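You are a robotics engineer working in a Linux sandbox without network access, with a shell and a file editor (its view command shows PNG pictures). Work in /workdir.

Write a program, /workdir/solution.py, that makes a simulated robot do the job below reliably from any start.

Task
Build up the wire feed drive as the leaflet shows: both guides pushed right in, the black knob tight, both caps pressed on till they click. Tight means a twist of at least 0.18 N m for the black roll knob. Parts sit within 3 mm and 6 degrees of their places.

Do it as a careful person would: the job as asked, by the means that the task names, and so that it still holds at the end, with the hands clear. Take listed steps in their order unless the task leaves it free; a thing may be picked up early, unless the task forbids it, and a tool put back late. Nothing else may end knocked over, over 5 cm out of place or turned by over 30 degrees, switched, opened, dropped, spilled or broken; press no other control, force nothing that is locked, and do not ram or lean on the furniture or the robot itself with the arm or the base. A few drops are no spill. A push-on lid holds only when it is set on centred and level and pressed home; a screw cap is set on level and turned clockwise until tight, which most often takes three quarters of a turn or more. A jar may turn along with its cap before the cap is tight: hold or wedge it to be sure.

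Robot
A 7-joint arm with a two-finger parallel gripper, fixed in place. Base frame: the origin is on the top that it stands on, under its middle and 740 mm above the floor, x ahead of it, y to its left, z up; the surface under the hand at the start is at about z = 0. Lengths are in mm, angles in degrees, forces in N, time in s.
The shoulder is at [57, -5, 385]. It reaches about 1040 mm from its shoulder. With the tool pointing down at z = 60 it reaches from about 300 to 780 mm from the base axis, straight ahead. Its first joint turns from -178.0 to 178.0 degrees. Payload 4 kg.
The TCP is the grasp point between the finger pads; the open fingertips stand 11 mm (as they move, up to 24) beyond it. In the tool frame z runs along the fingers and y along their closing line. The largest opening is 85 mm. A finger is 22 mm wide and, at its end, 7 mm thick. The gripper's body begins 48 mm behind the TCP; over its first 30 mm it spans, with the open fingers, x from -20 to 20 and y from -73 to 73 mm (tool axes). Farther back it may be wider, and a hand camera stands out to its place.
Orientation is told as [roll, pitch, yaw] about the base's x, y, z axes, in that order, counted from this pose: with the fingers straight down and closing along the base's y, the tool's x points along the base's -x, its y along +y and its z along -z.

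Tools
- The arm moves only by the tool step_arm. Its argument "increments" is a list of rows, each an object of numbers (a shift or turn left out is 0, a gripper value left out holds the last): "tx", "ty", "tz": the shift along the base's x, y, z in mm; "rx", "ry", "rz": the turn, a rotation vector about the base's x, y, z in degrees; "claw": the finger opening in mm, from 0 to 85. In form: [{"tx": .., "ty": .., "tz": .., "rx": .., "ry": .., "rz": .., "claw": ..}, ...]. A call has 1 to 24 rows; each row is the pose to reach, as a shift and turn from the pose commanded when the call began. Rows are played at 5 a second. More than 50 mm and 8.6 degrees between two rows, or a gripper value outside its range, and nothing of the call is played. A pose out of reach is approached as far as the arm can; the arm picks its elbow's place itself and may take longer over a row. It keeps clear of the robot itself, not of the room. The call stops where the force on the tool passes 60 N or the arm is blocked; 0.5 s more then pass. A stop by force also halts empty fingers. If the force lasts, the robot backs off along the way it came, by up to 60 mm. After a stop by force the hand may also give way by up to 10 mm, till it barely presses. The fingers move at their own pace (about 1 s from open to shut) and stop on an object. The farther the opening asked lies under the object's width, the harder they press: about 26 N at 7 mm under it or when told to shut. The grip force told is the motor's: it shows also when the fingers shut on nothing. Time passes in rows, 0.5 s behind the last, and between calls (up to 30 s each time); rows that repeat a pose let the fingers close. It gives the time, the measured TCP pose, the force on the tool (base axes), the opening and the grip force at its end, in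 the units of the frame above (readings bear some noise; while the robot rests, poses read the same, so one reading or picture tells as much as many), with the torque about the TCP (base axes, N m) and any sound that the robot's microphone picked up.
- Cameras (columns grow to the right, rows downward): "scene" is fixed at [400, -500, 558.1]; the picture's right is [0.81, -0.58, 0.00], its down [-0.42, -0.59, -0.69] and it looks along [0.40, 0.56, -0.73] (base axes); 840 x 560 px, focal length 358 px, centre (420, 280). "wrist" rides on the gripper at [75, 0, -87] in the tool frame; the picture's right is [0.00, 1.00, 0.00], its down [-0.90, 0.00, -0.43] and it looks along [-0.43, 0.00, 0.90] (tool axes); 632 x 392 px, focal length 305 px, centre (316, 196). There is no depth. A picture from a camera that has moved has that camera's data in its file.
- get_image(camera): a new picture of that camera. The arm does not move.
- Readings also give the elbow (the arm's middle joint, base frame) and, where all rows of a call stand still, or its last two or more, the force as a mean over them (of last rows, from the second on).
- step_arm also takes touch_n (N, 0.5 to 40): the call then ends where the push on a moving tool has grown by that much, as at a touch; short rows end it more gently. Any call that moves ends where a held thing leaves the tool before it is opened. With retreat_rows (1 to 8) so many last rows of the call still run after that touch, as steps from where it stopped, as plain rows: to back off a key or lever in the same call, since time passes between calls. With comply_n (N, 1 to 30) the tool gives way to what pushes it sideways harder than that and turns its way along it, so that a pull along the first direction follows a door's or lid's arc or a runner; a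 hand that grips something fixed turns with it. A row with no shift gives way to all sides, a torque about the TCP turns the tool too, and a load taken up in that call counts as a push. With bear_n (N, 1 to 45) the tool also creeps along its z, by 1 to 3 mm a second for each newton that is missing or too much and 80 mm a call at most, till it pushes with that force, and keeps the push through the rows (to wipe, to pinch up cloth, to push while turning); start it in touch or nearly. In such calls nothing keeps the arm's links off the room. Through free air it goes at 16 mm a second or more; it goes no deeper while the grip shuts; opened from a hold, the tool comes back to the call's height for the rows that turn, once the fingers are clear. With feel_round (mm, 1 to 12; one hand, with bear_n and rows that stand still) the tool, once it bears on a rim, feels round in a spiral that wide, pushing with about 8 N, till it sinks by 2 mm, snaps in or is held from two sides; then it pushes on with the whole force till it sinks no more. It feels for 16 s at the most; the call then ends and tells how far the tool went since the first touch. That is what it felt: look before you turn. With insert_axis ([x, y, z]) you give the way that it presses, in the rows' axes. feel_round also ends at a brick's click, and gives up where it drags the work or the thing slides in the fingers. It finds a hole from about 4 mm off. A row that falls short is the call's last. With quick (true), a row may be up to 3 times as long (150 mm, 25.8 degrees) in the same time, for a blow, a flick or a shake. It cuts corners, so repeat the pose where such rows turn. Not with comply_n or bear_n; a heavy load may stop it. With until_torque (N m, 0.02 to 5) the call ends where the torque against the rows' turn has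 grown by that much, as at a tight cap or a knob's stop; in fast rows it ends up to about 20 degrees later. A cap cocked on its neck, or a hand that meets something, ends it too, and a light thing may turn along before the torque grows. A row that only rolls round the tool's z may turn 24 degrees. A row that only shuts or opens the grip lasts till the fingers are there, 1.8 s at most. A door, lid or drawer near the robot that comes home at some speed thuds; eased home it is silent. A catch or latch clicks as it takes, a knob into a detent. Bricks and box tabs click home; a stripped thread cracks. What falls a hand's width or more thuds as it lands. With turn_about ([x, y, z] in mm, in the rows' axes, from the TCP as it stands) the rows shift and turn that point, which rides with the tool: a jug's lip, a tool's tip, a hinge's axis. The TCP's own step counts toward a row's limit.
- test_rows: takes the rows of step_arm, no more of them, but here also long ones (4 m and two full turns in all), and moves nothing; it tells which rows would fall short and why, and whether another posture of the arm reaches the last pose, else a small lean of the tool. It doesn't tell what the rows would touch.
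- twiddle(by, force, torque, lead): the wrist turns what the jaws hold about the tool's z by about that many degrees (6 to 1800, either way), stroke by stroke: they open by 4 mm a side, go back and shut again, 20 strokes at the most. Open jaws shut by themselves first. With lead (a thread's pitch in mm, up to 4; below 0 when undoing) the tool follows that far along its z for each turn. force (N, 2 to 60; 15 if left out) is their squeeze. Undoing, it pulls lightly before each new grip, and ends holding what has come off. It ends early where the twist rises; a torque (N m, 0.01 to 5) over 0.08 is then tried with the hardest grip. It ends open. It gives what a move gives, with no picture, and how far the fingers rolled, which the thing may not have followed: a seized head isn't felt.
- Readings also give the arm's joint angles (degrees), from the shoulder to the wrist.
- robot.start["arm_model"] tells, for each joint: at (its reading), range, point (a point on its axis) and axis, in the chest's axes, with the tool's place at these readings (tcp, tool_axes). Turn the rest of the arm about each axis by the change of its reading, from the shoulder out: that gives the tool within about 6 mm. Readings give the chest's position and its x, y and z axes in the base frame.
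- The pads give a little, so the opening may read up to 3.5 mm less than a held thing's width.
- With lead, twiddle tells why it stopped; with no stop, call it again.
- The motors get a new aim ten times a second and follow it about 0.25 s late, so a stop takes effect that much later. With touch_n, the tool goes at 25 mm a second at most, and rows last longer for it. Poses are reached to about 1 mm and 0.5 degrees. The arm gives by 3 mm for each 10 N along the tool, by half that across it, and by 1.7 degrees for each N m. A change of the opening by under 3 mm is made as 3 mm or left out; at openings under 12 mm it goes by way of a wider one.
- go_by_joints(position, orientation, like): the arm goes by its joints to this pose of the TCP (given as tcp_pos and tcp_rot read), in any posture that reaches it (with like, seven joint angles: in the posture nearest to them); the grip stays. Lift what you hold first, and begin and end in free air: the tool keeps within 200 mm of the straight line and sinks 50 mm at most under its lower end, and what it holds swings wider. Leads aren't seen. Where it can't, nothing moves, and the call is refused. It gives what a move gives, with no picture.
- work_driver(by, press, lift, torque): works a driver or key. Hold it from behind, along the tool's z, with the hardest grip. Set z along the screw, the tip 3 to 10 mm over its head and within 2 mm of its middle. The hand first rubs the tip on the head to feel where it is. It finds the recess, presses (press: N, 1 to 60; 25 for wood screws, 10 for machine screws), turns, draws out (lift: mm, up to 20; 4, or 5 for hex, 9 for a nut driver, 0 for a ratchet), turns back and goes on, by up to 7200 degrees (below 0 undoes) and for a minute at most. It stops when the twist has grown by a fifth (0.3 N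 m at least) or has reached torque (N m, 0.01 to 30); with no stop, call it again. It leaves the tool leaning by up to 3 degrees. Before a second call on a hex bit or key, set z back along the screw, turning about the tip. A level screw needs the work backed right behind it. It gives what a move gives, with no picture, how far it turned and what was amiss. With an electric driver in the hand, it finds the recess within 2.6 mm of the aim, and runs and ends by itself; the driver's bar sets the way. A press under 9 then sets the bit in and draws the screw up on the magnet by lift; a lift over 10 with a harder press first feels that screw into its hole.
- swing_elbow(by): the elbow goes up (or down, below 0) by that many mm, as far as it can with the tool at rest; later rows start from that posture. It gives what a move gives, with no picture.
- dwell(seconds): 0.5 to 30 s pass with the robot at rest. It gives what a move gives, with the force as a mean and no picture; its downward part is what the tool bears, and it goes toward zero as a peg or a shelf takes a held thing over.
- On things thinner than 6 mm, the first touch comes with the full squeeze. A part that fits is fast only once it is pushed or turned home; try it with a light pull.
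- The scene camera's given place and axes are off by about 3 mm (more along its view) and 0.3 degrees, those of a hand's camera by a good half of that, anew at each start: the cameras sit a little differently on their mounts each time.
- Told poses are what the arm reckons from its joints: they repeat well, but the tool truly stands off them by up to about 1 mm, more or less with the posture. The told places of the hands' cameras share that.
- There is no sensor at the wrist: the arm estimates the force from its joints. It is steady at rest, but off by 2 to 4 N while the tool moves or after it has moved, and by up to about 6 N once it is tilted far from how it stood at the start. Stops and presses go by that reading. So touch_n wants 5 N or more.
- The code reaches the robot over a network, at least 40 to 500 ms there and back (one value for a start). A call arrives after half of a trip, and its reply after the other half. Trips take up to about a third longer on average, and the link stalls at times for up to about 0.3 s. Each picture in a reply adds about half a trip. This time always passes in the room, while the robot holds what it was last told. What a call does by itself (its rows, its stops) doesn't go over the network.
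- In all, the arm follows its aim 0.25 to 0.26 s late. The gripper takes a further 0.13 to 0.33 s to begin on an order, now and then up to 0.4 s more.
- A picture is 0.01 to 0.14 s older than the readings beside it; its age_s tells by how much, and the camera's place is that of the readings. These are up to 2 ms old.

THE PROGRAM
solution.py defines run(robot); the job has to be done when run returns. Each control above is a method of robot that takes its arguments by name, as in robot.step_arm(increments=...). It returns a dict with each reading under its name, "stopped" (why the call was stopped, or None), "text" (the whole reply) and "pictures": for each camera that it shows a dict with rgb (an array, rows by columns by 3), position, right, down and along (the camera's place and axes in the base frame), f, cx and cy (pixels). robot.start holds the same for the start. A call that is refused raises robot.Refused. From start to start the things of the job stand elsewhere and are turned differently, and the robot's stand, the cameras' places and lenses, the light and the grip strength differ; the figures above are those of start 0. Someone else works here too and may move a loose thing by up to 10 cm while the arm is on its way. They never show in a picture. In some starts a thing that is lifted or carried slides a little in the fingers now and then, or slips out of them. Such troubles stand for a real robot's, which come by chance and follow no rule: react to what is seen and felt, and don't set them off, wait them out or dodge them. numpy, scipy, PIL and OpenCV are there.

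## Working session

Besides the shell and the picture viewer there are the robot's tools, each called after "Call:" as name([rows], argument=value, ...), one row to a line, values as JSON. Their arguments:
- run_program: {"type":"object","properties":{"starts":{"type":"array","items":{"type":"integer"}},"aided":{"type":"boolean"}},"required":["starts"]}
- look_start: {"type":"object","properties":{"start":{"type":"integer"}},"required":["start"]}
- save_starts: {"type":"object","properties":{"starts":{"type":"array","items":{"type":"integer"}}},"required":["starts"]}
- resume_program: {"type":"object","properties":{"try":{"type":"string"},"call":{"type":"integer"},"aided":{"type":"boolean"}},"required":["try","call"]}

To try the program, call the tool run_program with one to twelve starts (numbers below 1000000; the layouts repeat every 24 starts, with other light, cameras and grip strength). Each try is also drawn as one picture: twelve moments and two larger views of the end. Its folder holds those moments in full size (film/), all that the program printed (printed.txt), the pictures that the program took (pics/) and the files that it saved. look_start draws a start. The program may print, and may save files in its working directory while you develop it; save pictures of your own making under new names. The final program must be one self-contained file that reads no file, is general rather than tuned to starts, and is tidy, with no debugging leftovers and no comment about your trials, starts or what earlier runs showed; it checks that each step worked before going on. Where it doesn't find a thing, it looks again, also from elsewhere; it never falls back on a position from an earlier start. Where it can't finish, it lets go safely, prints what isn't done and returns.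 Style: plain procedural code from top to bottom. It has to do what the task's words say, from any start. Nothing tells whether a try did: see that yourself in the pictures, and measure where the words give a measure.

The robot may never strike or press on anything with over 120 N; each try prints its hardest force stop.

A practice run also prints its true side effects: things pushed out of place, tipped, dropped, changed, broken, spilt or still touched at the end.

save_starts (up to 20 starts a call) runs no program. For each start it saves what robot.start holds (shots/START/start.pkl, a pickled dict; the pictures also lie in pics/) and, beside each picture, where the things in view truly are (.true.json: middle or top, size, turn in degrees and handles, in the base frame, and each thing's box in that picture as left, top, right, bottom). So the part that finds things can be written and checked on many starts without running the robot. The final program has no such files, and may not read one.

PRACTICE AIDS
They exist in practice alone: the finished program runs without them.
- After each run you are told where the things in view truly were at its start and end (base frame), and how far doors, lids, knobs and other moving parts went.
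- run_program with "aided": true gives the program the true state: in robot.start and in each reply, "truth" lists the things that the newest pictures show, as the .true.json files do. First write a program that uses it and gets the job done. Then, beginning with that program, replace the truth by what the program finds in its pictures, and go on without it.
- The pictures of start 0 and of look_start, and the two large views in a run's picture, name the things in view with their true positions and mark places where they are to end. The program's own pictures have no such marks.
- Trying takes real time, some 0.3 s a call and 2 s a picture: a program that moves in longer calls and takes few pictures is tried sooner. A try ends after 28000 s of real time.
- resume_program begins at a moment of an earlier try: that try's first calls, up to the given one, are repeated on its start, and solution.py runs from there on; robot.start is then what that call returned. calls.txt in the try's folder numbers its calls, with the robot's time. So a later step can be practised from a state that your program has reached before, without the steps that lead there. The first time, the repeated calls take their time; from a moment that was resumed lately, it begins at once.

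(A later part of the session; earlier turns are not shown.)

```bash
cd /workdir; wc -l src/*; cat src/10_model.py src/20_motion.py
```

```text
  187 src/10_model.py
  204 src/20_motion.py
  322 src/30_vision.py
  214 src/40_plan.py
  222 src/50_find.py
  351 src/60_job.py
 1500 total
"""Builds up the wire feed drive as its leaflet shows, guided by the wrist camera.

Lengths are in mm, angles in degrees, poses are 4 x 4 matrices.  The housing's frame has its origin
on the table midway between the two labels, x from the blue to the yellow one, y toward the leaflet.
"""
from functools import lru_cache, partial
from itertools import chain, islice, product
from types import SimpleNamespace

import cv2
import numpy as np
from numpy.linalg import inv, norm
from scipy import ndimage
from scipy.optimize import least_squares
from scipy.spatial.transform import Rotation

job = SimpleNamespace()  # the robot, and all that has been found out so far


# ---------------------------------------------------------------- geometry

def shift(x=0.0, y=0.0, z=0.0):
    pose = np.eye(4)
    pose[:3, 3] = x, y, z
    return pose


def spin(x=0.0, y=0.0, z=0.0):
    """The pose that turns by this rotation vector."""
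    pose = np.eye(4)
    pose[:3, :3] = cv2.Rodrigues(np.radians([x, y, z], dtype=float))[0]
    return pose


def place(pose, points):
    return np.asarray(points, float) @ pose[:3, :3].T + pose[:3, 3]


def turn_between(start, end):
    """The rotation vector, in the base's axes, that leads from one pose to another."""
    return Rotation.from_matrix(end[:3, :3] @ start[:3, :3].T).as_rotvec(degrees=True)


def heading(pose):
    return np.degrees(np.arctan2(pose[1, 0], pose[0, 0]))


def slant(pose):
    """The angle between a pose's z and the vertical."""
    return np.degrees(np.arccos(np.clip(pose[2, 2], -1, 1)))


def wrap(angle, period=360):
    return (angle + period / 2) % period - period / 2


def box(x0, x1, y0, y1, z0, z1):
    """A solid: its middle, its half sizes and the radius that rounds it in x and y."""
    return ((x0 + x1) / 2, (y0 + y1) / 2, (z0 + z1) / 2, (x1 - x0) / 2, (y1 - y0) / 2, (z1 - z0) / 2, 0)


def post(x, y, radius, z0, z1):
    return (x, y, (z0 + z1) / 2, 0, 0, (z1 - z0) / 2, radius)


def distance(points, solids):
    """How far each point is outside the nearest solid."""
    solids = np.array(solids, float)
    out = np.abs(points[:, None] - solids[:, :3]) - solids[:, 3:6]
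    flat = norm(np.maximum(out[..., :2], 0), axis=2) + np.minimum(out[..., :2].max(2), 0) - solids[:, 6]
    up = out[..., 2]
    return (np.hypot(np.maximum(flat, 0), np.maximum(up, 0)) + np.minimum(np.maximum(flat, up), 0)).min(1)


def skin(solid, spacing):
    """Points on the surface of a solid."""
    middle, half, radius = np.array(solid[:3]), np.array(solid[3:6], float), solid[6]
    half[:2] += radius
    ticks = [np.linspace(-1, 1, 1 + int(np.ceil(2 * size / spacing))) for size in half]
    grid = np.array(list(product(*ticks)))
    grid = grid[np.abs(grid).max(1) > 0.999]
    if radius:
        grid[:, :2] /= np.maximum(norm(grid[:, :2], axis=1, keepdims=True), 1)
    return middle + grid * half


# ---------------------------------------------------------------- the hand and the things

DOWN = np.diag([-1.0, 1.0, -1.0, 1.0])  # the tool with its fingers straight down
FIRST_AXIS = np.array([60.0, 0.0])
STAND = [box(-110, 130, -130, 220, 0, 105), post(-55, 175, 45, 0, 1200)]

HOUSING = [
    box(-82, 92, -52, 50, 54, 62), box(-30, 30, -51, 10, 0, 54), box(-113, -30, -45, 4, 0, 54),
    box(82, 92, -51, 49, 0, 54), box(90, 108, -51, 49, 0, 7), box(-82, -72, 0, 49, 0, 54), box(-102, -80, 10, 49, 0, 7),
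    box(-52, -28, -10, 10, 0, 89), box(28, 52, -10, 10, 0, 89),
    post(0, -20.5, 11, 0, 72), post(0, -20.5, 8.5, 0, 84), post(0, -20.5, 3, 0, 96),
    post(-55, 32, 5, 0, 95), post(72, -32, 8, 0, 84), post(72, -32, 4, 0, 103),
]
CRADLES = [box(170, 240, -66, 26, 0, 4), box(201, 225, 0, 20, 0, 17), box(185, 209, -60, -40, 0, 17),
           box(176, 183, 7, 13, 0, 10), box(227, 234, -53, -47, 0, 10)]  # the guides' rack
SURROUNDINGS = [  # the other job's things and the wall
    box(325, 450, -150, 150, 0, 50), box(450, 900, -150, 150, 0, 170), box(-900, 900, 270, 900, 0, 2000),
]
LEAFLET = [box(-215, 215, 0, 150, -80, 300)]  # in the frame of its face, which leans back
GUIDE = [box(-24, 0, -7.5, 7.5, -7.5, 7.5), box(0, 28, -5, 5, -5, 5), box(28, 36, -3.5, 3.5, -3.5, 3.5)]
SOLIDS = {
    "drive roll": [post(0, 0, 20, 0, 12)],
    "black knob": [post(0, 0, 11, 0, 8), post(0, 0, 15, 7.5, 24)],
    "blue guide": GUIDE,
    "brass guide": GUIDE,
    "pressure arm": [post(0, 0, 11, 0, 24), box(0, 138, -8, 8, 0, 10), post(55, -12, 14, 0, 10),
                     post(55, -16.5, 5, 0, 32), box(116, 138, -8, 8, 0, 39)],
    "red cap": [post(0, 0, 11, 0, 16)],
    "pressure roller": [post(0, 0, 15, 0, 12)],
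    "yellow cap": [post(0, 0, 9, 0, 16)],
    "tensioner": [post(0, 0, 9, 0, 20), box(0, 74, -3, 3, 7, 13), box(74, 116, -10, 10, 0, 20)],
}
SEATS = {  # in the leaflet's order
    "drive roll": shift(0, -20.5, 72),
    "black knob": shift(0, -20.5, 84),
    "blue guide": shift(-52, 0, 78),
    "brass guide": shift(52, 0, 78) @ spin(z=180),
    "pressure arm": shift(-55, 32, 62),
    "red cap": shift(-55, 32, 86.5),
    "pressure roller": shift(0, 15.5, 72),
    "yellow cap": shift(0, 15.5, 84.5),
    "tensioner": shift(72, -32, 84) @ spin(z=90),
}
TIPPED = {  # the other ways in which a part can come to lie
    "drive roll": [spin(x=90)], "pressure roller": [spin(x=90)], "tensioner": [spin(x=90)],
    "red cap": [spin(x=90), spin(x=180)], "yellow cap": [spin(x=90), spin(x=180)],
    "black knob": [spin(x=62), spin(x=90), spin(x=180)],
    "pressure arm": [spin(y=1) @ spin(x=-90), spin(y=12) @ spin(x=90), spin(y=-7) @ spin(x=180)],
}
RACK = {"blue guide": shift(202, 10, 18.2), "brass guide": shift(210, -50, 18.2) @ spin(z=180)}


def fingertip(opening):
    """How far the fingertips stand beyond the TCP."""
    return np.interp(opening, [0, 20, 40, 60, 85], [24.2, 24.3, 22.3, 19.0, 11.0])


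def hand_solids(opening):
    """The fingers and the rest of the hand, in the tool's frame."""
    half, tip = opening / 2, fingertip(opening)
    knuckles, links = 65 + opening * 0.12, 53 + opening * 0.25
    fingers, rest = [], [box(-20, 20, -knuckles, knuckles, -90, -49), box(-20, 20, -links, links, -49, -34),
                         box(-31, 31, -38, 38, -100, -78), post(0, 0, 40, -330, -98), box(-55, -30, -17, 17, -120, -82),
                         box(30, 100, -16, 16, -116, -83), box(35, 85, -45, 45, -170, -138)]
    for side in (1, -1):
        fingers.append(box(-11, 11, *sorted((side * half, side * (half + 7))), tip - 38, tip))
        fingers.append(box(-7, 7, *sorted((side * half, side * (half + 13.5))), tip - 46, tip - 6))
        rest.append(box(-20, 20, *sorted((side * half, side * (half + 31))), tip - 70, tip - 44))
    return fingers, rest


@lru_cache(None)
def hand_points(opening):
    fingers, rest = hand_solids(opening)
    return np.vstack([skin(solid, 3.5) for solid in fingers] + [skin(solid, 14) for solid in rest])


@lru_cache(None)
def part_points(name):
    return np.vstack([skin(solid, 6) for solid in SOLIDS[name]])


def laid(name, pose):
    """A part's pose, raised or lowered so that the part rests on the mat."""
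    return shift(z=-place(pose, part_points(name))[:, 2].min()) @ pose


def clearance(points, without=None):
    """The least distance of these points from everything known on the table but the part named."""
    things = [(np.eye(4), STAND)] + [(pose, LEAFLET) for pose in job.leaflets]
    if job.housing is not None:
        things.append((job.housing, SURROUNDINGS))
    least = min(distance(place(inv(pose), points), solids).min() for pose, solids in things)
    low = points[points[:, 2] < 145]
    if len(low) and job.housing is not None:
        things = [(job.housing, HOUSING + CRADLES)]
        things += [(pose, SOLIDS[name]) for name, pose in job.parts.items() if name != without]
        least = min(least, *(distance(place(inv(pose), low), solids).min() for pose, solids in things))
    return least


# ---------------------------------------------------------------- moving the arm

def forward(joints):
    """The tool's pose at these joint angles, with a point and the direction of each joint's axis."""
    model = job.arm_model
    frame, points, axes = shift(*job.chest), [], []
    for point, axis, angle in zip(np.array(model["point"]), np.array(model["axis"]), joints - model["at"]):
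        points.append(place(frame, point))
        axes.append(frame[:3, :3] @ axis)
        frame = frame @ shift(*point) @ spin(*axis * angle) @ shift(*-point)
    tool = shift(*model["tcp"])
    tool[:3, :3] = np.transpose(model["tool_axes"])
    return frame @ tool, np.array(points), np.array(axes)


def bearing(point):
    """The direction in which the arm reaches for a point."""
    return np.degrees(np.arctan2(*(point[:2] - FIRST_AXIS)[::-1]))


def in_range(joints):
    return np.all(np.abs(joints) < [168, 116, 168, 143, 168, 116, 168])


def solve(pose, elbow):
    """The joint angles for a pose with the third joint set, or None near a limit or the stand."""
    reach = bearing(place(pose, [0, 0, -310]))
    joints = np.array([reach + 0.5 * elbow, 45, elbow, 85, 0, 50, heading(pose) - reach])
    free = [0, 1, 3, 4, 5, 6]
    for _ in range(30):
        tool, points, axes = forward(joints)
        miss = np.r_[pose[:3, 3] - tool[:3, 3], 300 * np.radians(turn_between(tool, pose))]
        if norm(miss) < 0.5:
            joints = wrap(joints)
            inside = in_range(np.abs(joints) + [3, 1, 3, 2, 3, 6, 2]) and joints[3] > 20
            links = np.linspace(points[[1, 3]], points[[3, 5]], 6).reshape(-1, 3)
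            return joints if inside and distance(links, STAND).min() > 75 else None
        slope = np.r_[np.cross(axes, tool[:3, 3] - points).T, 300 * axes.T][:, free]
        step = np.degrees(slope.T @ np.linalg.solve(slope @ slope.T + 100 * np.eye(6), miss))
        joints[free] += step * min(1, 20 / np.abs(step).max())
    return None


def posture(*poses):
    """The joint angles for the first pose, with an elbow that also suits the others; or None."""
    if any(norm(place(pose, [0, 0, -310]) - [*FIRST_AXIS, 385]) > 730 for pose in poses):
        return None
    for elbow in (0, -25, 25, -50, 50, -70, 70):
        joints = [solve(pose, elbow) for pose in poses]
        if all(each is not None and abs(each[6] - joints[0][6]) < 90 for each in joints):
            return joints[0]
    return None


def note(reply):
    """Keeps the readings of a reply."""
    job.reply = reply
    job.tool = shift(*reply["tcp_pos"])
    job.tool[:3, :3] = Rotation.from_euler("xyz", reply["tcp_rot"], degrees=True).as_matrix()
    job.tool = job.tool @ DOWN
    job.opening = reply["grip_width"]
    job.clicked = job.clicked or "snap" in str(reply.get("heard"))
    if job.held and ("left the tool" in str(reply.get("stopped")) or job.opening < job.grip.width - job.grip.play - 4):
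        job.lost[job.held] = (job.tool @ job.in_hand)[:3, 3]
        job.held, job.aim = None, job.tool
        raise RuntimeError("it slipped out of the fingers")
    return reply


def move(pose, claw=None, step=40, rest=1, **options):
    """Takes the tool straight to a pose, in rows of the given length."""
    way, turn = pose[:3, 3] - job.aim[:3, 3], turn_between(job.aim, pose)
    count = int(np.clip(np.ceil(max(norm(way) / step, norm(turn) / 6)), 1, 24 - rest))
    rows = []
    for share in list(np.arange(1, count + 1) / count) + [1] * rest:
        rows.append(dict(zip(("tx", "ty", "tz", "rx", "ry", "rz"), map(float, np.r_[way, turn] * share))))
        if claw is not None:
            rows[-1]["claw"] = float(claw)
    reply = note(job.robot.step_arm(increments=rows, **options))
    followed = not reply["stopped"] and "bear_n" not in options and norm(job.tool[:3, 3] - pose[:3, 3]) < 3
    job.aim = pose if followed else job.tool
    return reply


def set_claw(opening):
    move(job.aim, claw=opening, rest=2)


def press(way, force, most):
    """Pushes along a direction, giving way to side loads, up to a force, a distance or a click.

    Tells how far the tool has gone when the load is taken off again.
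    """
    start, idle = job.tool, np.array(job.reply["force"])
    for _ in range(30):
        load, gone = job.reply["force"] - idle, job.tool[:3, 3] - start[:3, 3]
        push = -load @ way
        if push > force or gone @ way > most or job.clicked or norm(job.aim[:3, 3] - job.tool[:3, 3]) > 26:
            break
        aside = (load + push * way) / 2.5 - (gone - gone @ way * way) / 2
        aim = spin(*turn_between(job.tool, start)) @ job.aim
        aim[:3, 3] = job.aim[:3, 3] + aside + way * min(4.5, (force + 3 - push) / 2)
        if move(aim, step=2)["stopped"]:
            break
        job.aim = aim
    gone = job.tool[:3, 3] - start[:3, 3]
    move(shift(*gone - way) @ start)
    return gone @ way


def swept_clearance(joints):
    """How free the hand and what it holds are at these joint angles."""
    points = hand_points(round(job.opening))[::3]
    if job.held:
        points = np.vstack([points, place(job.in_hand, part_points(job.held))])
    points = place(forward(joints)[0], points)
    return min(clearance(points, job.held), points[:, 2].min())


def low_ways(goal, pose):
    """Ways that carry a part low over the mat, if need be round the housing's front, and lift it as late as can be."""
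    gap, front = job.tool[:3, 3] - pose[:3, 3], -job.housing[:3, 1]
    far = max(norm(gap[:2]), 1)
    for reach, way in product(np.arange(0, far + 25, 25), (gap * [1, 1, 0] / far, front)):
        foot = shift(*min(reach, far) * way + [0, 0, gap[2]]) @ pose
        low = solve(foot, goal[2])
        if low is not None and swept_clearance(low) > 3:
            lane = [solve(shift(*front * max(125 + place(inv(job.housing), end[:3, 3])[1], 0)) @ end, goal[2])
                    for end in (job.tool, foot)]
            for extra in (0, 15):
                rise = [solve(shift(z=height) @ end, goal[2]) for height, end in ((extra - gap[2], foot), (extra, pose))]
                yield from (lane[skip:] + [low] + rise for skip in (2, 1, 0))


def detours(start, goal, pose):
    """Postures by way of which the arm might get to its goal, the lowest and shortest first."""
    ends = (job.tool, start), (pose, goal)
    if job.held and pose[2, 3] > job.tool[2, 3] + 40:
        yield from low_ways(goal, pose)
    yield []
    turn, way, attitude = turn_between(job.tool, pose), (pose - job.tool)[:2, 3], shift(*-job.tool[:3, 3]) @ job.tool
    for height in max(job.tool[2, 3], pose[2, 3]) + np.array([0, 25, 60, 110]):
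        yield [solve(shift(z=height - end[2, 3]) @ end, joints[2]) for end, joints in ends]
        yield [solve(shift(*job.tool[:2, 3] + share * way, height) @ spin(*share * turn) @ attitude,
                     start[2] + share * (goal[2] - start[2])) for share in np.linspace(0, 1, 5)]
    for lift in (7, 14, 22, 32):
        yield [joints + [0, -lift, 0, 0, 0, lift, 0] for joints in (start, goal)]
    exits = [[joints, solve(shift(z=70) @ end, joints[2]), solve(end @ shift(z=-70), joints[2])] for end, joints in ends]
    for (shoulder, elbow), leave, arrive in product(((25, 85), (5, 90)), *exits):
        upright = [np.array([bearing(end[:3, 3]), shoulder, 0, elbow, 0, elbow - shoulder, joints[6]])
                   for end, joints in ends]
        yield [leave, *upright, arrive]


def leg_is_free(start, end, wanted):
    """Whether the way between two postures is free; a short or upright one may be as tight as its ends."""
    start, end = np.array(start), np.array(end)
    if norm((forward(start)[0] - forward(end)[0])[:2]) < 5:
        wanted = min(wanted, max(min(swept_clearance(start), swept_clearance(end)) - 3, -3))
    count = 3 + int(np.abs((end - start) * [3, 4, 2, 3, 2, 2, 1]).max() / 6)
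    return all(swept_clearance(joints) > wanted for joints in np.linspace(end, start, count))


def route(goal, pose):
    """Postures that lead to the goal through free air."""
    start, is_free = np.array(job.reply["joint angles"], float), lru_cache(None)(leg_is_free)
    ends = min(swept_clearance(start), swept_clearance(goal))
    for wanted in (10, 4, ends - 3) if job.held else (np.clip(ends - 4, 10, 25), 8, ends - 3):
        for stops in detours(start, goal, pose):
            if all(stop is not None and in_range(stop) for stop in stops):
                way = [start, *stops, goal]
                if all(is_free(tuple(a), tuple(b), wanted) for a, b in zip(way[-2::-1], way[::-1])):
                    return [b for a, b in zip(way, stops) if np.abs(a - b).max() > 0.5 < np.abs(b - goal).max()]
    raise RuntimeError("no free way for the arm")


def swing(joints, pose, halvings=2):
    """One move by the joints; if the robot sees no way for it, it is taken in halves, and at last in straight rows."""
    angles = Rotation.from_matrix((pose @ DOWN)[:3, :3]).as_euler("xyz", degrees=True)
    try:
        reply = note(job.robot.go_by_joints(position=pose[:3, 3].tolist(), orientation=angles.tolist(),
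                                            like=joints.tolist()))
    except job.robot.Refused:
        if halvings:
            halfway = (joints + job.reply["joint angles"]) / 2
            swing(halfway, forward(halfway)[0], halvings - 1)
            return swing(joints, pose, halvings - 1)
        reply = move(pose, step=15, rest=2)
    arrived = norm(job.tool[:3, 3] - pose[:3, 3]) < 3 and norm(turn_between(job.tool, pose)) < 2
    job.aim = pose if arrived else job.tool
    if not arrived:
        raise RuntimeError(f"the arm stopped on its way: {reply['stopped']}")


def travel(pose, *then):
    """Takes the tool to a pose by way of free air, in a posture that suits the poses to follow."""
    goal = posture(pose, *then)
    if goal is None:
        raise RuntimeError("a pose is out of reach")
    for joints in route(goal, pose):
        swing(joints, forward(joints)[0])
    swing(goal, pose)
```

```bash
cd /workdir; cat src/40_plan.py src/50_find.py
```

```text
# ---------------------------------------------------------------- choosing views and grips

ANY_TURN = range(0, 360, 15)
# How far the hand may lean, each with how far it is then shifted so that its lowest corner is near the handle.
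LEANS = [(side * tilt, side * aside) for side in (1, -1)
         for tilt, aside in ((0, 6), (10, -4), (15, 0), (15, 8), (22, 0), (27, 8), (38, 8), (47, 8))]
HOVER = 55  # how far back from a grip the hand waits and looks
# Where a part can be taken: x, y, the height of the fingertips, the width there, and the hand's turns.
# The first is the one it is fitted by; the others only serve to bring it to a better place.
HANDLES = {
    "drive roll": [(0, 0, 1.5, 40, ANY_TURN)],
    "black knob": [(0, 0, 10, 30, ANY_TURN)],
    "blue guide": [(-14, 0, tip, 15, (180, 0)) for tip in (-8, -5.8)],
    "brass guide": [(-14, 0, tip, 15, (180, 0)) for tip in (-8, -5.8)],
    "pressure arm": [(0, 0, 12, 22, ANY_TURN), (94, 0, 1.5, 16, (0, 180))],
    "red cap": [(0, 0, 2, 22, ANY_TURN)],
    "pressure roller": [(0, 0, 3, 30, ANY_TURN)],
    "yellow cap": [(0, 0, 2, 18, ANY_TURN)],
    "tensioner": [(30, 0, 5, 6, (0, 180)), (0, 0, 3, 18, ANY_TURN), (0, 0, 14.5, 18, ANY_TURN),
                  (103, 0, 4, 20, (0, 180))],
}
# Where a part can be taken as it lies: x and z of its middle there, and its width when upright and when on its side.
WAISTS = {
    "blue guide": [(-14, 0, 15, 15), (14, 0, 10, 10)], "brass guide": [(-14, 0, 15, 15), (14, 0, 10, 10)],
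    "tensioner": [(30, 10, 6, 6), (58, 10, 6, 6), (103, 10, 20, 20)], "pressure arm": [(94, 5, 16, 10), (25, 5, 16, 10)],
    "drive roll": [(0, 6, 40, 12)], "pressure roller": [(0, 6, 30, 12)], "black knob": [(0, 12, 30, 24)],
    "red cap": [(0, 8, 22, 16)], "yellow cap": [(0, 8, 18, 16)],
}
# Where a tipped part is taken to turn it over: x, the heights between which it is that wide, and the hand's turns.
PIVOTS = {
    "drive roll": (0, 0, 12, 40, ANY_TURN), "pressure roller": (0, 0, 12, 30, ANY_TURN),
    "red cap": (0, 0, 13, 22, ANY_TURN), "yellow cap": (0, 0, 13, 18, ANY_TURN), "black knob": (0, 11, 23, 30, ANY_TURN),
    "pressure arm": (127, 14, 39, 22, (90, 270)), "tensioner": (0, 0, 20, 18, (90, 270)),
}
# The hand's turns at which there is room for it at each seat, and the turn after which a part looks the same.
SEAT_TURNS = {
    "drive roll": ((0, 180, 15, 165, 345, 195, 30, 150, 330, 210), 90),
    "black knob": ((90, 0, 180), 15),
    "blue guide": ((180, 0), 360),
    "brass guide": ((180, 0), 360),
    "pressure arm": ((90, 75, 105), 360),
    "red cap": ((90, 75, 105), 15),
    "pressure roller": ((90,), 15),
    "yellow cap": ((90, 75, 105), 15),
    "tensioner": ((0,), 360),
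}
# A grip's tier counts the times that the part has to be set down and taken again, and rest is how it then lies.
# The pads may overlap the part's solids a little, and the play is how much narrower the part may turn out to be.
new_grip = partial(SimpleNamespace, overlap=0.3, play=0)


def hand_clearance(pose, opening, without=None):
    """How free the hand is in this pose; all but the fingers has to keep 4 mm farther off."""
    points = place(pose, hand_points(opening))
    fingers = hand_points(opening)[:, 2] > fingertip(opening) - 40
    return min(clearance(points[fingers], without), clearance(points[~fingers], without) - 4)


def headroom(pose, opening):
    """How far the fingers are over the mat; the rest of the hand has to keep 11 mm higher."""
    points = hand_points(opening)
    return (points @ pose[2, :3] + pose[2, 3] - 11 * (points[:, 2] < fingertip(opening) - 40)).min()


def spares(name, grip):
    """Whether the hand meets the part with its pads alone."""
    return distance(place(grip.pose, hand_points(grip.width)), SOLIDS[name]).min() > -grip.overlap


def view_pose(target, reach, turn, lean):
    """A tool pose from which the camera sees a point, as nearly with this turn and lean as can be; or None."""
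    leans = [(0, 0), (12, 0), (15, 180), (25, 0), (30, 180), (38, 0), (22, 90), (22, -90), (50, 0)]
    leans.sort(key=lambda each: abs(each[0] - lean))
    for (tilt, side), extra in product(leans, (0, 180, 90, -90, 45, -45, 135, -135)):
        across = spin(z=bearing(target) + side)[:3, 1]
        camera = shift(*target) @ spin(*-tilt * across) @ spin(z=heading(job.housing) + turn + extra) @ DOWN
        pose = camera @ shift(z=-reach) @ inv(job.camera)
        points = place(pose, hand_points(round(job.opening))[::3])
        if min(clearance(points, job.held), points[:, 2].min()) > 30 and posture(pose) is not None:
            return pose
    return None


def plain_grips(name, part):
    """The ways to take a part from above."""
    turns, symmetry = SEAT_TURNS[name]
    for index, (x, y, tip, width, choices) in enumerate(HANDLES[name]):
        usual = 3.5 if name == "pressure roller" else 0  # this keeps the pads clear of the guides
        for turn, (tilt, aside) in product(choices, [(0, usual)] + LEANS):
            fits = (index == 0 or name in RACK) and tilt == 0 and slant(part) < 1
            fits = fits and any(wrap(turn - each, symmetry) == 0 for each in turns)
            fits = fits and (aside == usual or name in ("drive roll", "black knob", "red cap"))
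            rise = (11 * np.sign(tilt) - aside) * np.sin(np.radians(tilt))
            pose = shift(x, y, tip + rise) @ spin(z=turn) @ spin(y=-tilt) @ shift(aside, 0, fingertip(width)) @ DOWN
            cost = index / 2 + 1.5 * (tilt == 0 and aside != usual) + 1.5 * (name in RACK and turn == 0)
            yield new_grip(pose=pose, turn=turn, width=width, tier=int(not fits), rest=laid(name, spin(z=90 - turn)),
                           cost=cost)


def makeshift_grips(name, part):
    """The ways to take a part across its length, however it lies, only to bring it into the open."""
    quarters = round(slant(part) / 90)
    leans = [(0, 0), (10, 0), (-10, 0), (17, 0), (-17, 0), (0, 20), (0, -20), (0, 35), (0, -35)]
    for (x, z, *widths), turn, (roll, tilt), depth in product(WAISTS[name], (0, 180), leans, (5, 2)):
        width = widths[quarters % 2]
        pose = (shift(*place(part, [x, 0, z])) @ spin(z=heading(part)) @ spin(x=roll) @ spin(z=turn) @ spin(y=tilt)
                @ shift(z=fingertip(width) - depth) @ DOWN)
        rest = laid(name, spin(z=90 - turn - heading(part)) @ shift(*-part[:3, 3]) @ part)
        yield new_grip(pose=inv(part) @ pose, turn=turn, width=width, tier=1 + quarters, rest=rest,
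                       cost=6 / depth, overlap=3 * abs(roll) / 17 + 0.3)


def skewed_grips(name, part):
    """The ways to catch a part at any angle, for where there is no room to take it squarely."""
    points = place(part, np.vstack([skin(solid, 2.5) for solid in SOLIDS[name]]))
    for (x, z, *widths), turn in product(WAISTS[name], heading(job.housing) + np.array(ANY_TURN)):
        rest = laid(name, spin(z=90 - turn) @ shift(*-part[:3, 3]) @ part)
        for tilt, aside, depth in product((0, 15, -15, 30, -30, 45, -45), (0, 6, -6), (4, 0)):
            frame = shift(*place(part, [x, 0, z])) @ spin(z=turn) @ spin(y=tilt) @ shift(aside, 0, -depth)
            along, across, height = place(inv(frame), points).T
            across = across[(np.abs(along) < 11) & (height > 0)]
            width = round(np.ptp(across))
            if width < 68:
                pose = frame @ shift(0, (across.min() + across.max()) / 2, fingertip(width)) @ DOWN
                cost = 6 + (abs(aside) - depth + min(width - max(widths), 20)) / 4
                yield new_grip(pose=inv(part) @ pose, turn=turn, width=width, tier=1 + round(slant(part) / 90),
                               rest=rest, cost=cost, overlap=1.5, play=width - min(widths))


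def righting_grips(name, part):
    """The ways to take a tipped part so that a turn about the closing line brings it nearer to upright."""
    x, low, high, width, turns = PIVOTS[name]
    spine = np.linspace((x, 0, low), (x, 0, high), high - low + 1)
    for turn, tilt, side in product(turns, (35, 45, 55, 70, 90, 110, 125, 135, 145, 165), (1, -1)):
        middle = shift(*spine.mean(0)) @ spin(z=turn) @ spin(y=side * tilt)
        if slant(part @ middle) > 58:
            continue
        rests = [(1 + abs(tumble) // 90, laid(name, spin(x=tumble) @ spin(z=90 - turn))) for tumble in (0, 90, -90, 180)]
        found = []
        for aside, depth in product((0, 4, -4, 8, -8), (8, 5, 2, -1, -4, -7)):
            pose = middle @ shift(aside, 0, fingertip(width) - depth) @ DOWN
            across, _, along = place(inv(pose), spine).T
            hold = ((np.abs(across) < 10) & (along < fingertip(width) - 1)).sum()
            if hold >= 4 and headroom(part @ pose, width) > 0.8:
                found += [new_grip(pose=pose, turn=turn, width=width, tier=tier, rest=rest, cost=6 / hold)
                          for tier, rest in rests if headroom(rest @ pose, width) > -2.5][:1]
        found.sort(key=lambda grip: (grip.tier, grip.cost))
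        yield from islice((grip for grip in found if spares(name, grip)), 1)


def comfort(room):
    """What this much room round the hand is worth."""
    return min(room, 6) - 2 * max(0, 1.5 - room)


def choose_grip(name, part, tiers=4):
    """The best way to take a part that has this pose, or None."""
    grips = [*plain_grips(name, part), *makeshift_grips(name, part)]
    if slant(part) > 25 and name in PIVOTS:
        grips += righting_grips(name, part)
    if tiers > 3 and clearance(place(part, part_points(name)), name) < 30:
        grips += skewed_grips(name, part)
    grips = [grip for grip in grips if grip.tier < tiers and headroom(part @ grip.pose, grip.width) > 0.8]
    for grip in grips:
        grip.cost += 3.5 * grip.tier ** 2 + slant(part @ grip.pose @ DOWN) / 30
        grip.cost += 4 * sum(norm((part @ grip.pose - failed)[:3, 3]) < 4 for failed in job.failed_grips)
    best, wrist = None, job.reply["joint angles"][6]
    for grip in sorted(grips, key=lambda each: each.cost):
        pose, needed = part @ grip.pose, best.worth + grip.cost if best else -np.inf
        if needed > comfort(np.inf):
            break
        if comfort(clearance(place(pose, hand_points(grip.width + 7)[::5]), name)) < needed or not spares(name, grip):
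            continue
        for gap in (7, 3.5):
            grip.opening = round(grip.width + 2 * gap)
            grip.room = min(hand_clearance(pose @ shift(z=-back), grip.opening, name) for back in (0, 25, HOVER))
            if grip.room > 3.5:
                break
        grip.worth = comfort(min(grip.room, gap)) - grip.cost
        joints = posture(pose @ shift(z=-HOVER), pose) if best is None or grip.worth > best.worth else None
        if joints is not None:
            grip.worth -= (abs(joints[6] - wrist) + 3 * abs(joints[2]) + 5 * max(0, 12 - abs(joints[5]))) / 600
            if best is None or grip.worth > best.worth:
                best = grip
    return best


def on_mat(points):
    """Whether the survey showed bare mat at these places."""
    bare = [sample((view.colours["mat"] & ~view.hand).astype(np.float32), project(view, points * [1, 1, 0])[None])[0]
            for view in job.survey]
    return (np.max(bare, axis=0) > 0.5).mean() > 0.95


def free_spot(name):
    """A pose on the mat at which the held part can be left and then be taken with a better grip."""
    here = place(inv(job.housing) @ job.tool, job.in_hand[:3, 3])
    facing = heading(inv(job.housing) @ job.tool @ spin(z=-90))
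    spots = sorted(product(range(-220, 221, 40), range(-120, -270, -35)),
                   key=lambda spot: norm(here[:2] - spot) + 0.8 * norm(np.add(spot, [0, 130])))
    margin = np.vstack([place(job.grip.rest, part_points(name)[::4]) + [x, y, 0] for x, y in product((-15, 15), repeat=2)])
    for room, spot, turn in product((25, 10), spots, (0, 30, -30, 60, -60, 90, -90, 135, -135, 180)):
        frame = job.housing @ shift(*spot) @ spin(z=facing + turn)
        frame[2, 3] = 0
        tool = frame @ job.grip.rest @ inv(job.in_hand)
        if (clearance(place(frame, margin), name) > room and on_mat(place(frame, margin))
                and hand_clearance(tool, round(job.opening) + 14, name) > 6
                and posture(shift(z=30) @ tool, tool, tool @ shift(z=-HOVER)) is not None):
            grip = choose_grip(name, frame @ job.grip.rest, tiers=max(job.grip.tier, 1))
            if grip and grip.room > 3:
                return frame @ job.grip.rest
    raise RuntimeError("there is no free spot to set it down")


# ---------------------------------------------------------------- finding things

TABLE = (-400, 330), (-340, 170)  # where parts can lie, in the housing's frame
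SHELVES = [(4, (175, 235), (-62, 22)), (62, (-82, 92), (-52, 50))]  # the rack's base and the housing's plate
SURVEY = [(-130, 40), (130, 40), (130, -130), (-170, -130), (-170, -280), (130, -280),
          (270, -40), (0, -160), (-310, -200), (-300, 50), (0, 70), (240, 110)]
# A place that two looks fit goes to the earlier, more telling one.
RANKING = ["tensioner", "pressure arm", "blue guide", "brass guide", "drive roll", "pressure roller",
           "red cap", "yellow cap", "black knob"]


def sweep_for_housing():
    """Looks over the table from high up until the housing's two labels show."""
    move(shift(z=max(0, 345 - job.tool[2, 3])) @ job.tool)
    first = bearing(job.tool[:3, 3])
    move(shift(*FIRST_AXIS, 345) @ spin(z=first) @ shift(430) @ spin(z=-first) @ DOWN)
    for radius, angles in ((430, (-45, -10, 25, 60)), (520, (-62, -28, 8, 42, 77))):
        for angle in sorted(angles, key=lambda each: abs(each - first)):
            side = 90 if job.reply["joint angles"][6] < 0 else 270
            travel(shift(*FIRST_AXIS, 345) @ spin(z=angle) @ shift(radius) @ spin(z=side) @ DOWN)
            view = look()
            area = np.eye(4), (-200, 900), (-800, 800)
            for score, pose in candidates(view, LABELS, np.eye(4), range(0, 360, 5), area, view.hand, "plain"):
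                found = fit([view], LABELS, pose, (6, 6, 0, 0, 0, 5))
                if score > 0.5 and convincing(found, 0.9):
                    return found.pose
    raise RuntimeError("the housing is nowhere to be seen")


def find_housing():
    job.housing = sweep_for_housing()
    job.leaflets = [job.housing @ shift(x, y) @ spin(x=-27) for x, y in ((535, 90), (-130, 55), (130, 55))]
    views = []
    for turns in ((180, 270, 0, 90), (135, 225, 315, 45)):
        poses = [job.housing @ shift(z=height) @ spin(z=turn) @ DOWN @ shift(-30)
                 for turn, height in zip(turns, (190, 190, 150, 150))]
        poses = sorted((pose for pose in poses if posture(pose) is not None), key=lambda pose: posture(pose)[6],
                       reverse=job.reply["joint angles"][6] > 0)
        for pose in poses:
            travel(pose)
            views.append(look())
        if calibrate(views):
            return align_frames(views)
    raise RuntimeError("the housing's labels can't be measured")


def find_leaflet():
    """Places the leaflet by the line along which it hides the mat; without one, the wide guess stays."""
    xs, ys = np.arange(-400, 325, 4.0), np.arange(40, 160, 2.0)
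    masks = [(view, fixtures(view)) for view in job.survey]
    best = 25, None
    for turn in range(-12, 13):
        frame = job.housing @ spin(z=turn)
        grid = place(frame, np.stack(np.meshgrid(xs, ys, [0]), axis=-1)[:, :, 0])
        votes = 0
        for view, hidden in masks:
            mat, other = (sample((mask & ~hidden).astype(np.float32), project(view, grid))
                          for mask in (view.colours["mat"], ~view.colours["mat"]))
            votes = votes + mat[:-2] * (other[2:] - mat[2:])
        totals = cv2.boxFilter(np.clip(votes, -1, 1), -1, (105, 1), normalize=False, borderType=cv2.BORDER_CONSTANT)
        row, column = np.unravel_index(np.argmax(totals), totals.shape)
        if totals.max() > best[0]:
            best = totals.max(), frame @ shift(xs[column], ys[row + 1] - 2) @ spin(x=-27)
    if best[1] is not None:
        job.leaflets[1:] = [best[1]]


def convincing(found, seen, edges=0.55):
    return found.seen > seen and found.edges > edges and found.colour > 0.5


def merit(found):
    return (found.edges + found.apart) / 2 * found.colour * min(found.seen + 0.3, 1)


def is_round(name, pose):
    """Whether a part that lies like this looks the same however it is turned on the mat."""
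    return SEAT_TURNS[name][1] < 360 and abs(pose[2, 2]) > 0.9


def turns_of(name, rest):
    return [0] if is_round(name, rest) else range(0, 360, 6)


def right_way_round(views, name, pose):
    """A round part's pose, turned end for end if its bore shows where it shouldn't or doesn't where it should."""
    radius, height = BORES[name]
    twin, votes = pose @ shift(z=height) @ spin(x=180), 0
    for view, (end, sign) in product(views, ((pose, 1), (twin, -1))):
        eye = place(inv(end), view.mount[:3, 3])
        if -eye[2] > 0.25 * norm(eye):
            spots, across = outline(view, [(UNDER, lathe((radius, 0)))], end)
            pixels = project(view, place(end, spots))
            gap, clear = nearest_edges(view, pixels, across)
            votes += sign * np.mean((clear * (np.abs(gap) < 1.6) - 0.17) * shown(view.hand, pixels))
    return twin if votes < 0 else pose


def examine(views, name, pose, span):
    """Fits a part that lies about at this pose."""
    square = name == "drive roll" and is_round(name, pose)
    leeway = span, span, 0, 0, 0, 8 * (square or not is_round(name, pose))
    on_table = place(pose, part_points(name))[:, 2].min() < 3
    found = max((fit(views, LOOKS[name], pose @ spin(z=turn), leeway, on_table=on_table)
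                 for turn in (range(-45, 45, 15) if square else [0])), key=merit)
    if name in BORES and name in job.lost and (name != "black knob" or is_round(name, pose)):
        found.pose = right_way_round(views, name, found.pose)
    return found


def sightings(views, name, rests, near=None):
    """Where the views show something like this part lying in one of these ways, near a point or anywhere."""
    area = (job.housing, *TABLE) if near is None else (shift(*near[:2]), (-70, 70), (-70, 70))
    spread, least = (45, 0.42) if near is None else (15, 0.37)
    poses, hidden = [job.housing @ RACK[name]] if name in RACK else [], fixtures(views[0])
    for rest in rests:
        rough = candidates(views[0], LOOKS[name], laid(name, rest), turns_of(name, rest), area, hidden, "mat", spread)
        poses += [pose for score, pose in rough if score > 0.6 * rough[0][0]]
    fits = [examine(views, name, pose, 8) for pose in poses]
    return [found for found in fits if found.seen > 0.5 and found.edges > 0.25 and merit(found) > least]


def middle_of(name, pose):
    return place(pose, LOOKS[name][0][1].mean(0))


def in_the_open(name, pose):
    return clearance(place(pose, part_points(name))) > -4


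def unclaimed(name, fits):
    """The fits of a part that no other part accounts for, the best first."""
    return [found for found in sorted(fits, key=lambda each: -merit(each) - 0.1 * convincing(each, 0.7))
            if all(distance(place(inv(pose), [middle_of(name, found.pose) * [1, 1, 0.5]]), SOLIDS[other])[0] > 3
                   for other, pose in job.parts.items())]


def look_at(target, reach, turn=180, lean=0):
    """A view of a point, or None if the camera can't be brought there."""
    for _ in range(3):
        pose = view_pose(target, reach, turn, lean)
        if pose is None:
            break
        try:
            travel(pose)
            return look()
        except RuntimeError as trouble:
            print(f"On the way to a view: {trouble}")
    return None


def survey():
    """Looks the table over until the leaflet and all the parts are found."""
    seen = {name: [] for name in RANKING}
    for count, spot in enumerate(SURVEY):
        view = look_at(place(job.housing, [*spot, 0]), 330)
        if view is None:
            continue
        job.survey.append(view)
        job.parts, sure = {}, 0
        for name, fits in seen.items():
            if name == "black knob" or not any(each.seen > 0.95 and each.edges > 0.72 for each in fits):
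                fits += sightings([view], name, [np.eye(4)])
            for found in unclaimed(name, fits)[:1]:
                job.parts[name] = found.pose
                sure += convincing(found, 0.7)
        if count >= 3 and sure == len(SEATS):
            break
    find_leaflet()


def close_views(target):
    return [view for view in (look_at(target, 210, lean=lean) for lean in (0, 30)) if view]


def found_on_mat(name, rests, spots):
    """Looks at these spots and then closer at whatever might be the part; yields poses, each after the trust in it."""
    for spot in spots:
        view = look_at(*spot)
        fits = unclaimed(name, sightings([view], name, rests)) if view else []
        for target in [middle_of(name, found.pose) for found in fits if in_the_open(name, found.pose)][:2]:
            fits = unclaimed(name, sightings(close_views(target) or [view], name, rests, target))
            yield from [(merit(found), found.pose) for found in fits if in_the_open(name, found.pose)][:4]


def found_on_shelves(name, rests):
    """The same on the rack and on the housing's plate, where only its edges give a part away."""
    overhang = np.array([-1, 1]) * (3 + norm(middle_of(name, np.eye(4)) - part_points(name).mean(0)))
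    for height, xs, ys in SHELVES:
        area, fits = (job.housing @ shift(z=height), xs + overhang, ys + overhang), []
        views = close_views(place(area[0], [np.mean(xs), np.mean(ys), 0]))
        for view, rest in product(views, rests):
            rough = candidates(view, LOOKS[name], laid(name, rest), turns_of(name, rest), area, view.hand, None)
            fits += [examine(views, name, pose, 4) for _, pose in rough if in_the_open(name, pose)]
        finds = [(found.edges * found.colour - 0.2, found.pose) for found in fits if convincing(found, 0.6, 0.45)]
        yield from sorted(finds, key=lambda each: -each[0])


def search(name):
    """Finds a part that isn't where it was: first around that place and on the fixed things, then anywhere.

    A pose is trusted less for each time that it has been tried before.
    """
    set_claw(85)
    rests, last = [np.eye(4)] + TIPPED.get(name, []), job.lost.setdefault(name, job.housing[:3, 3])
    near = [found_on_mat(name, rests, [(last * [1, 1, 0], 270), (last * [1, 1, 0], 310, 0)]), found_on_shelves(name, rests)]
    if distance(place(inv(job.housing), [last * [1, 1, 0]]), HOUSING + CRADLES)[0] < 12:
        near.reverse()
    anywhere = found_on_mat(name, rests, [(place(job.housing, [*spot, 0]), 330) for spot in SURVEY])
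    best = 0, None
    for finds, enough in ((chain(*near), 0.35), (anywhere, 0)):
        for trust, pose in finds:
            trust *= 0.75 ** sum(norm(tried - pose[:3, 3]) < 6 for tried in job.tried)
            if trust > best[0]:
                best = trust, pose
            if trust > 0.48:
                break
        if best[0] > enough:
            job.tried.append(best[1][:3, 3])
            return best[1]
    raise RuntimeError("it is nowhere to be seen")
```

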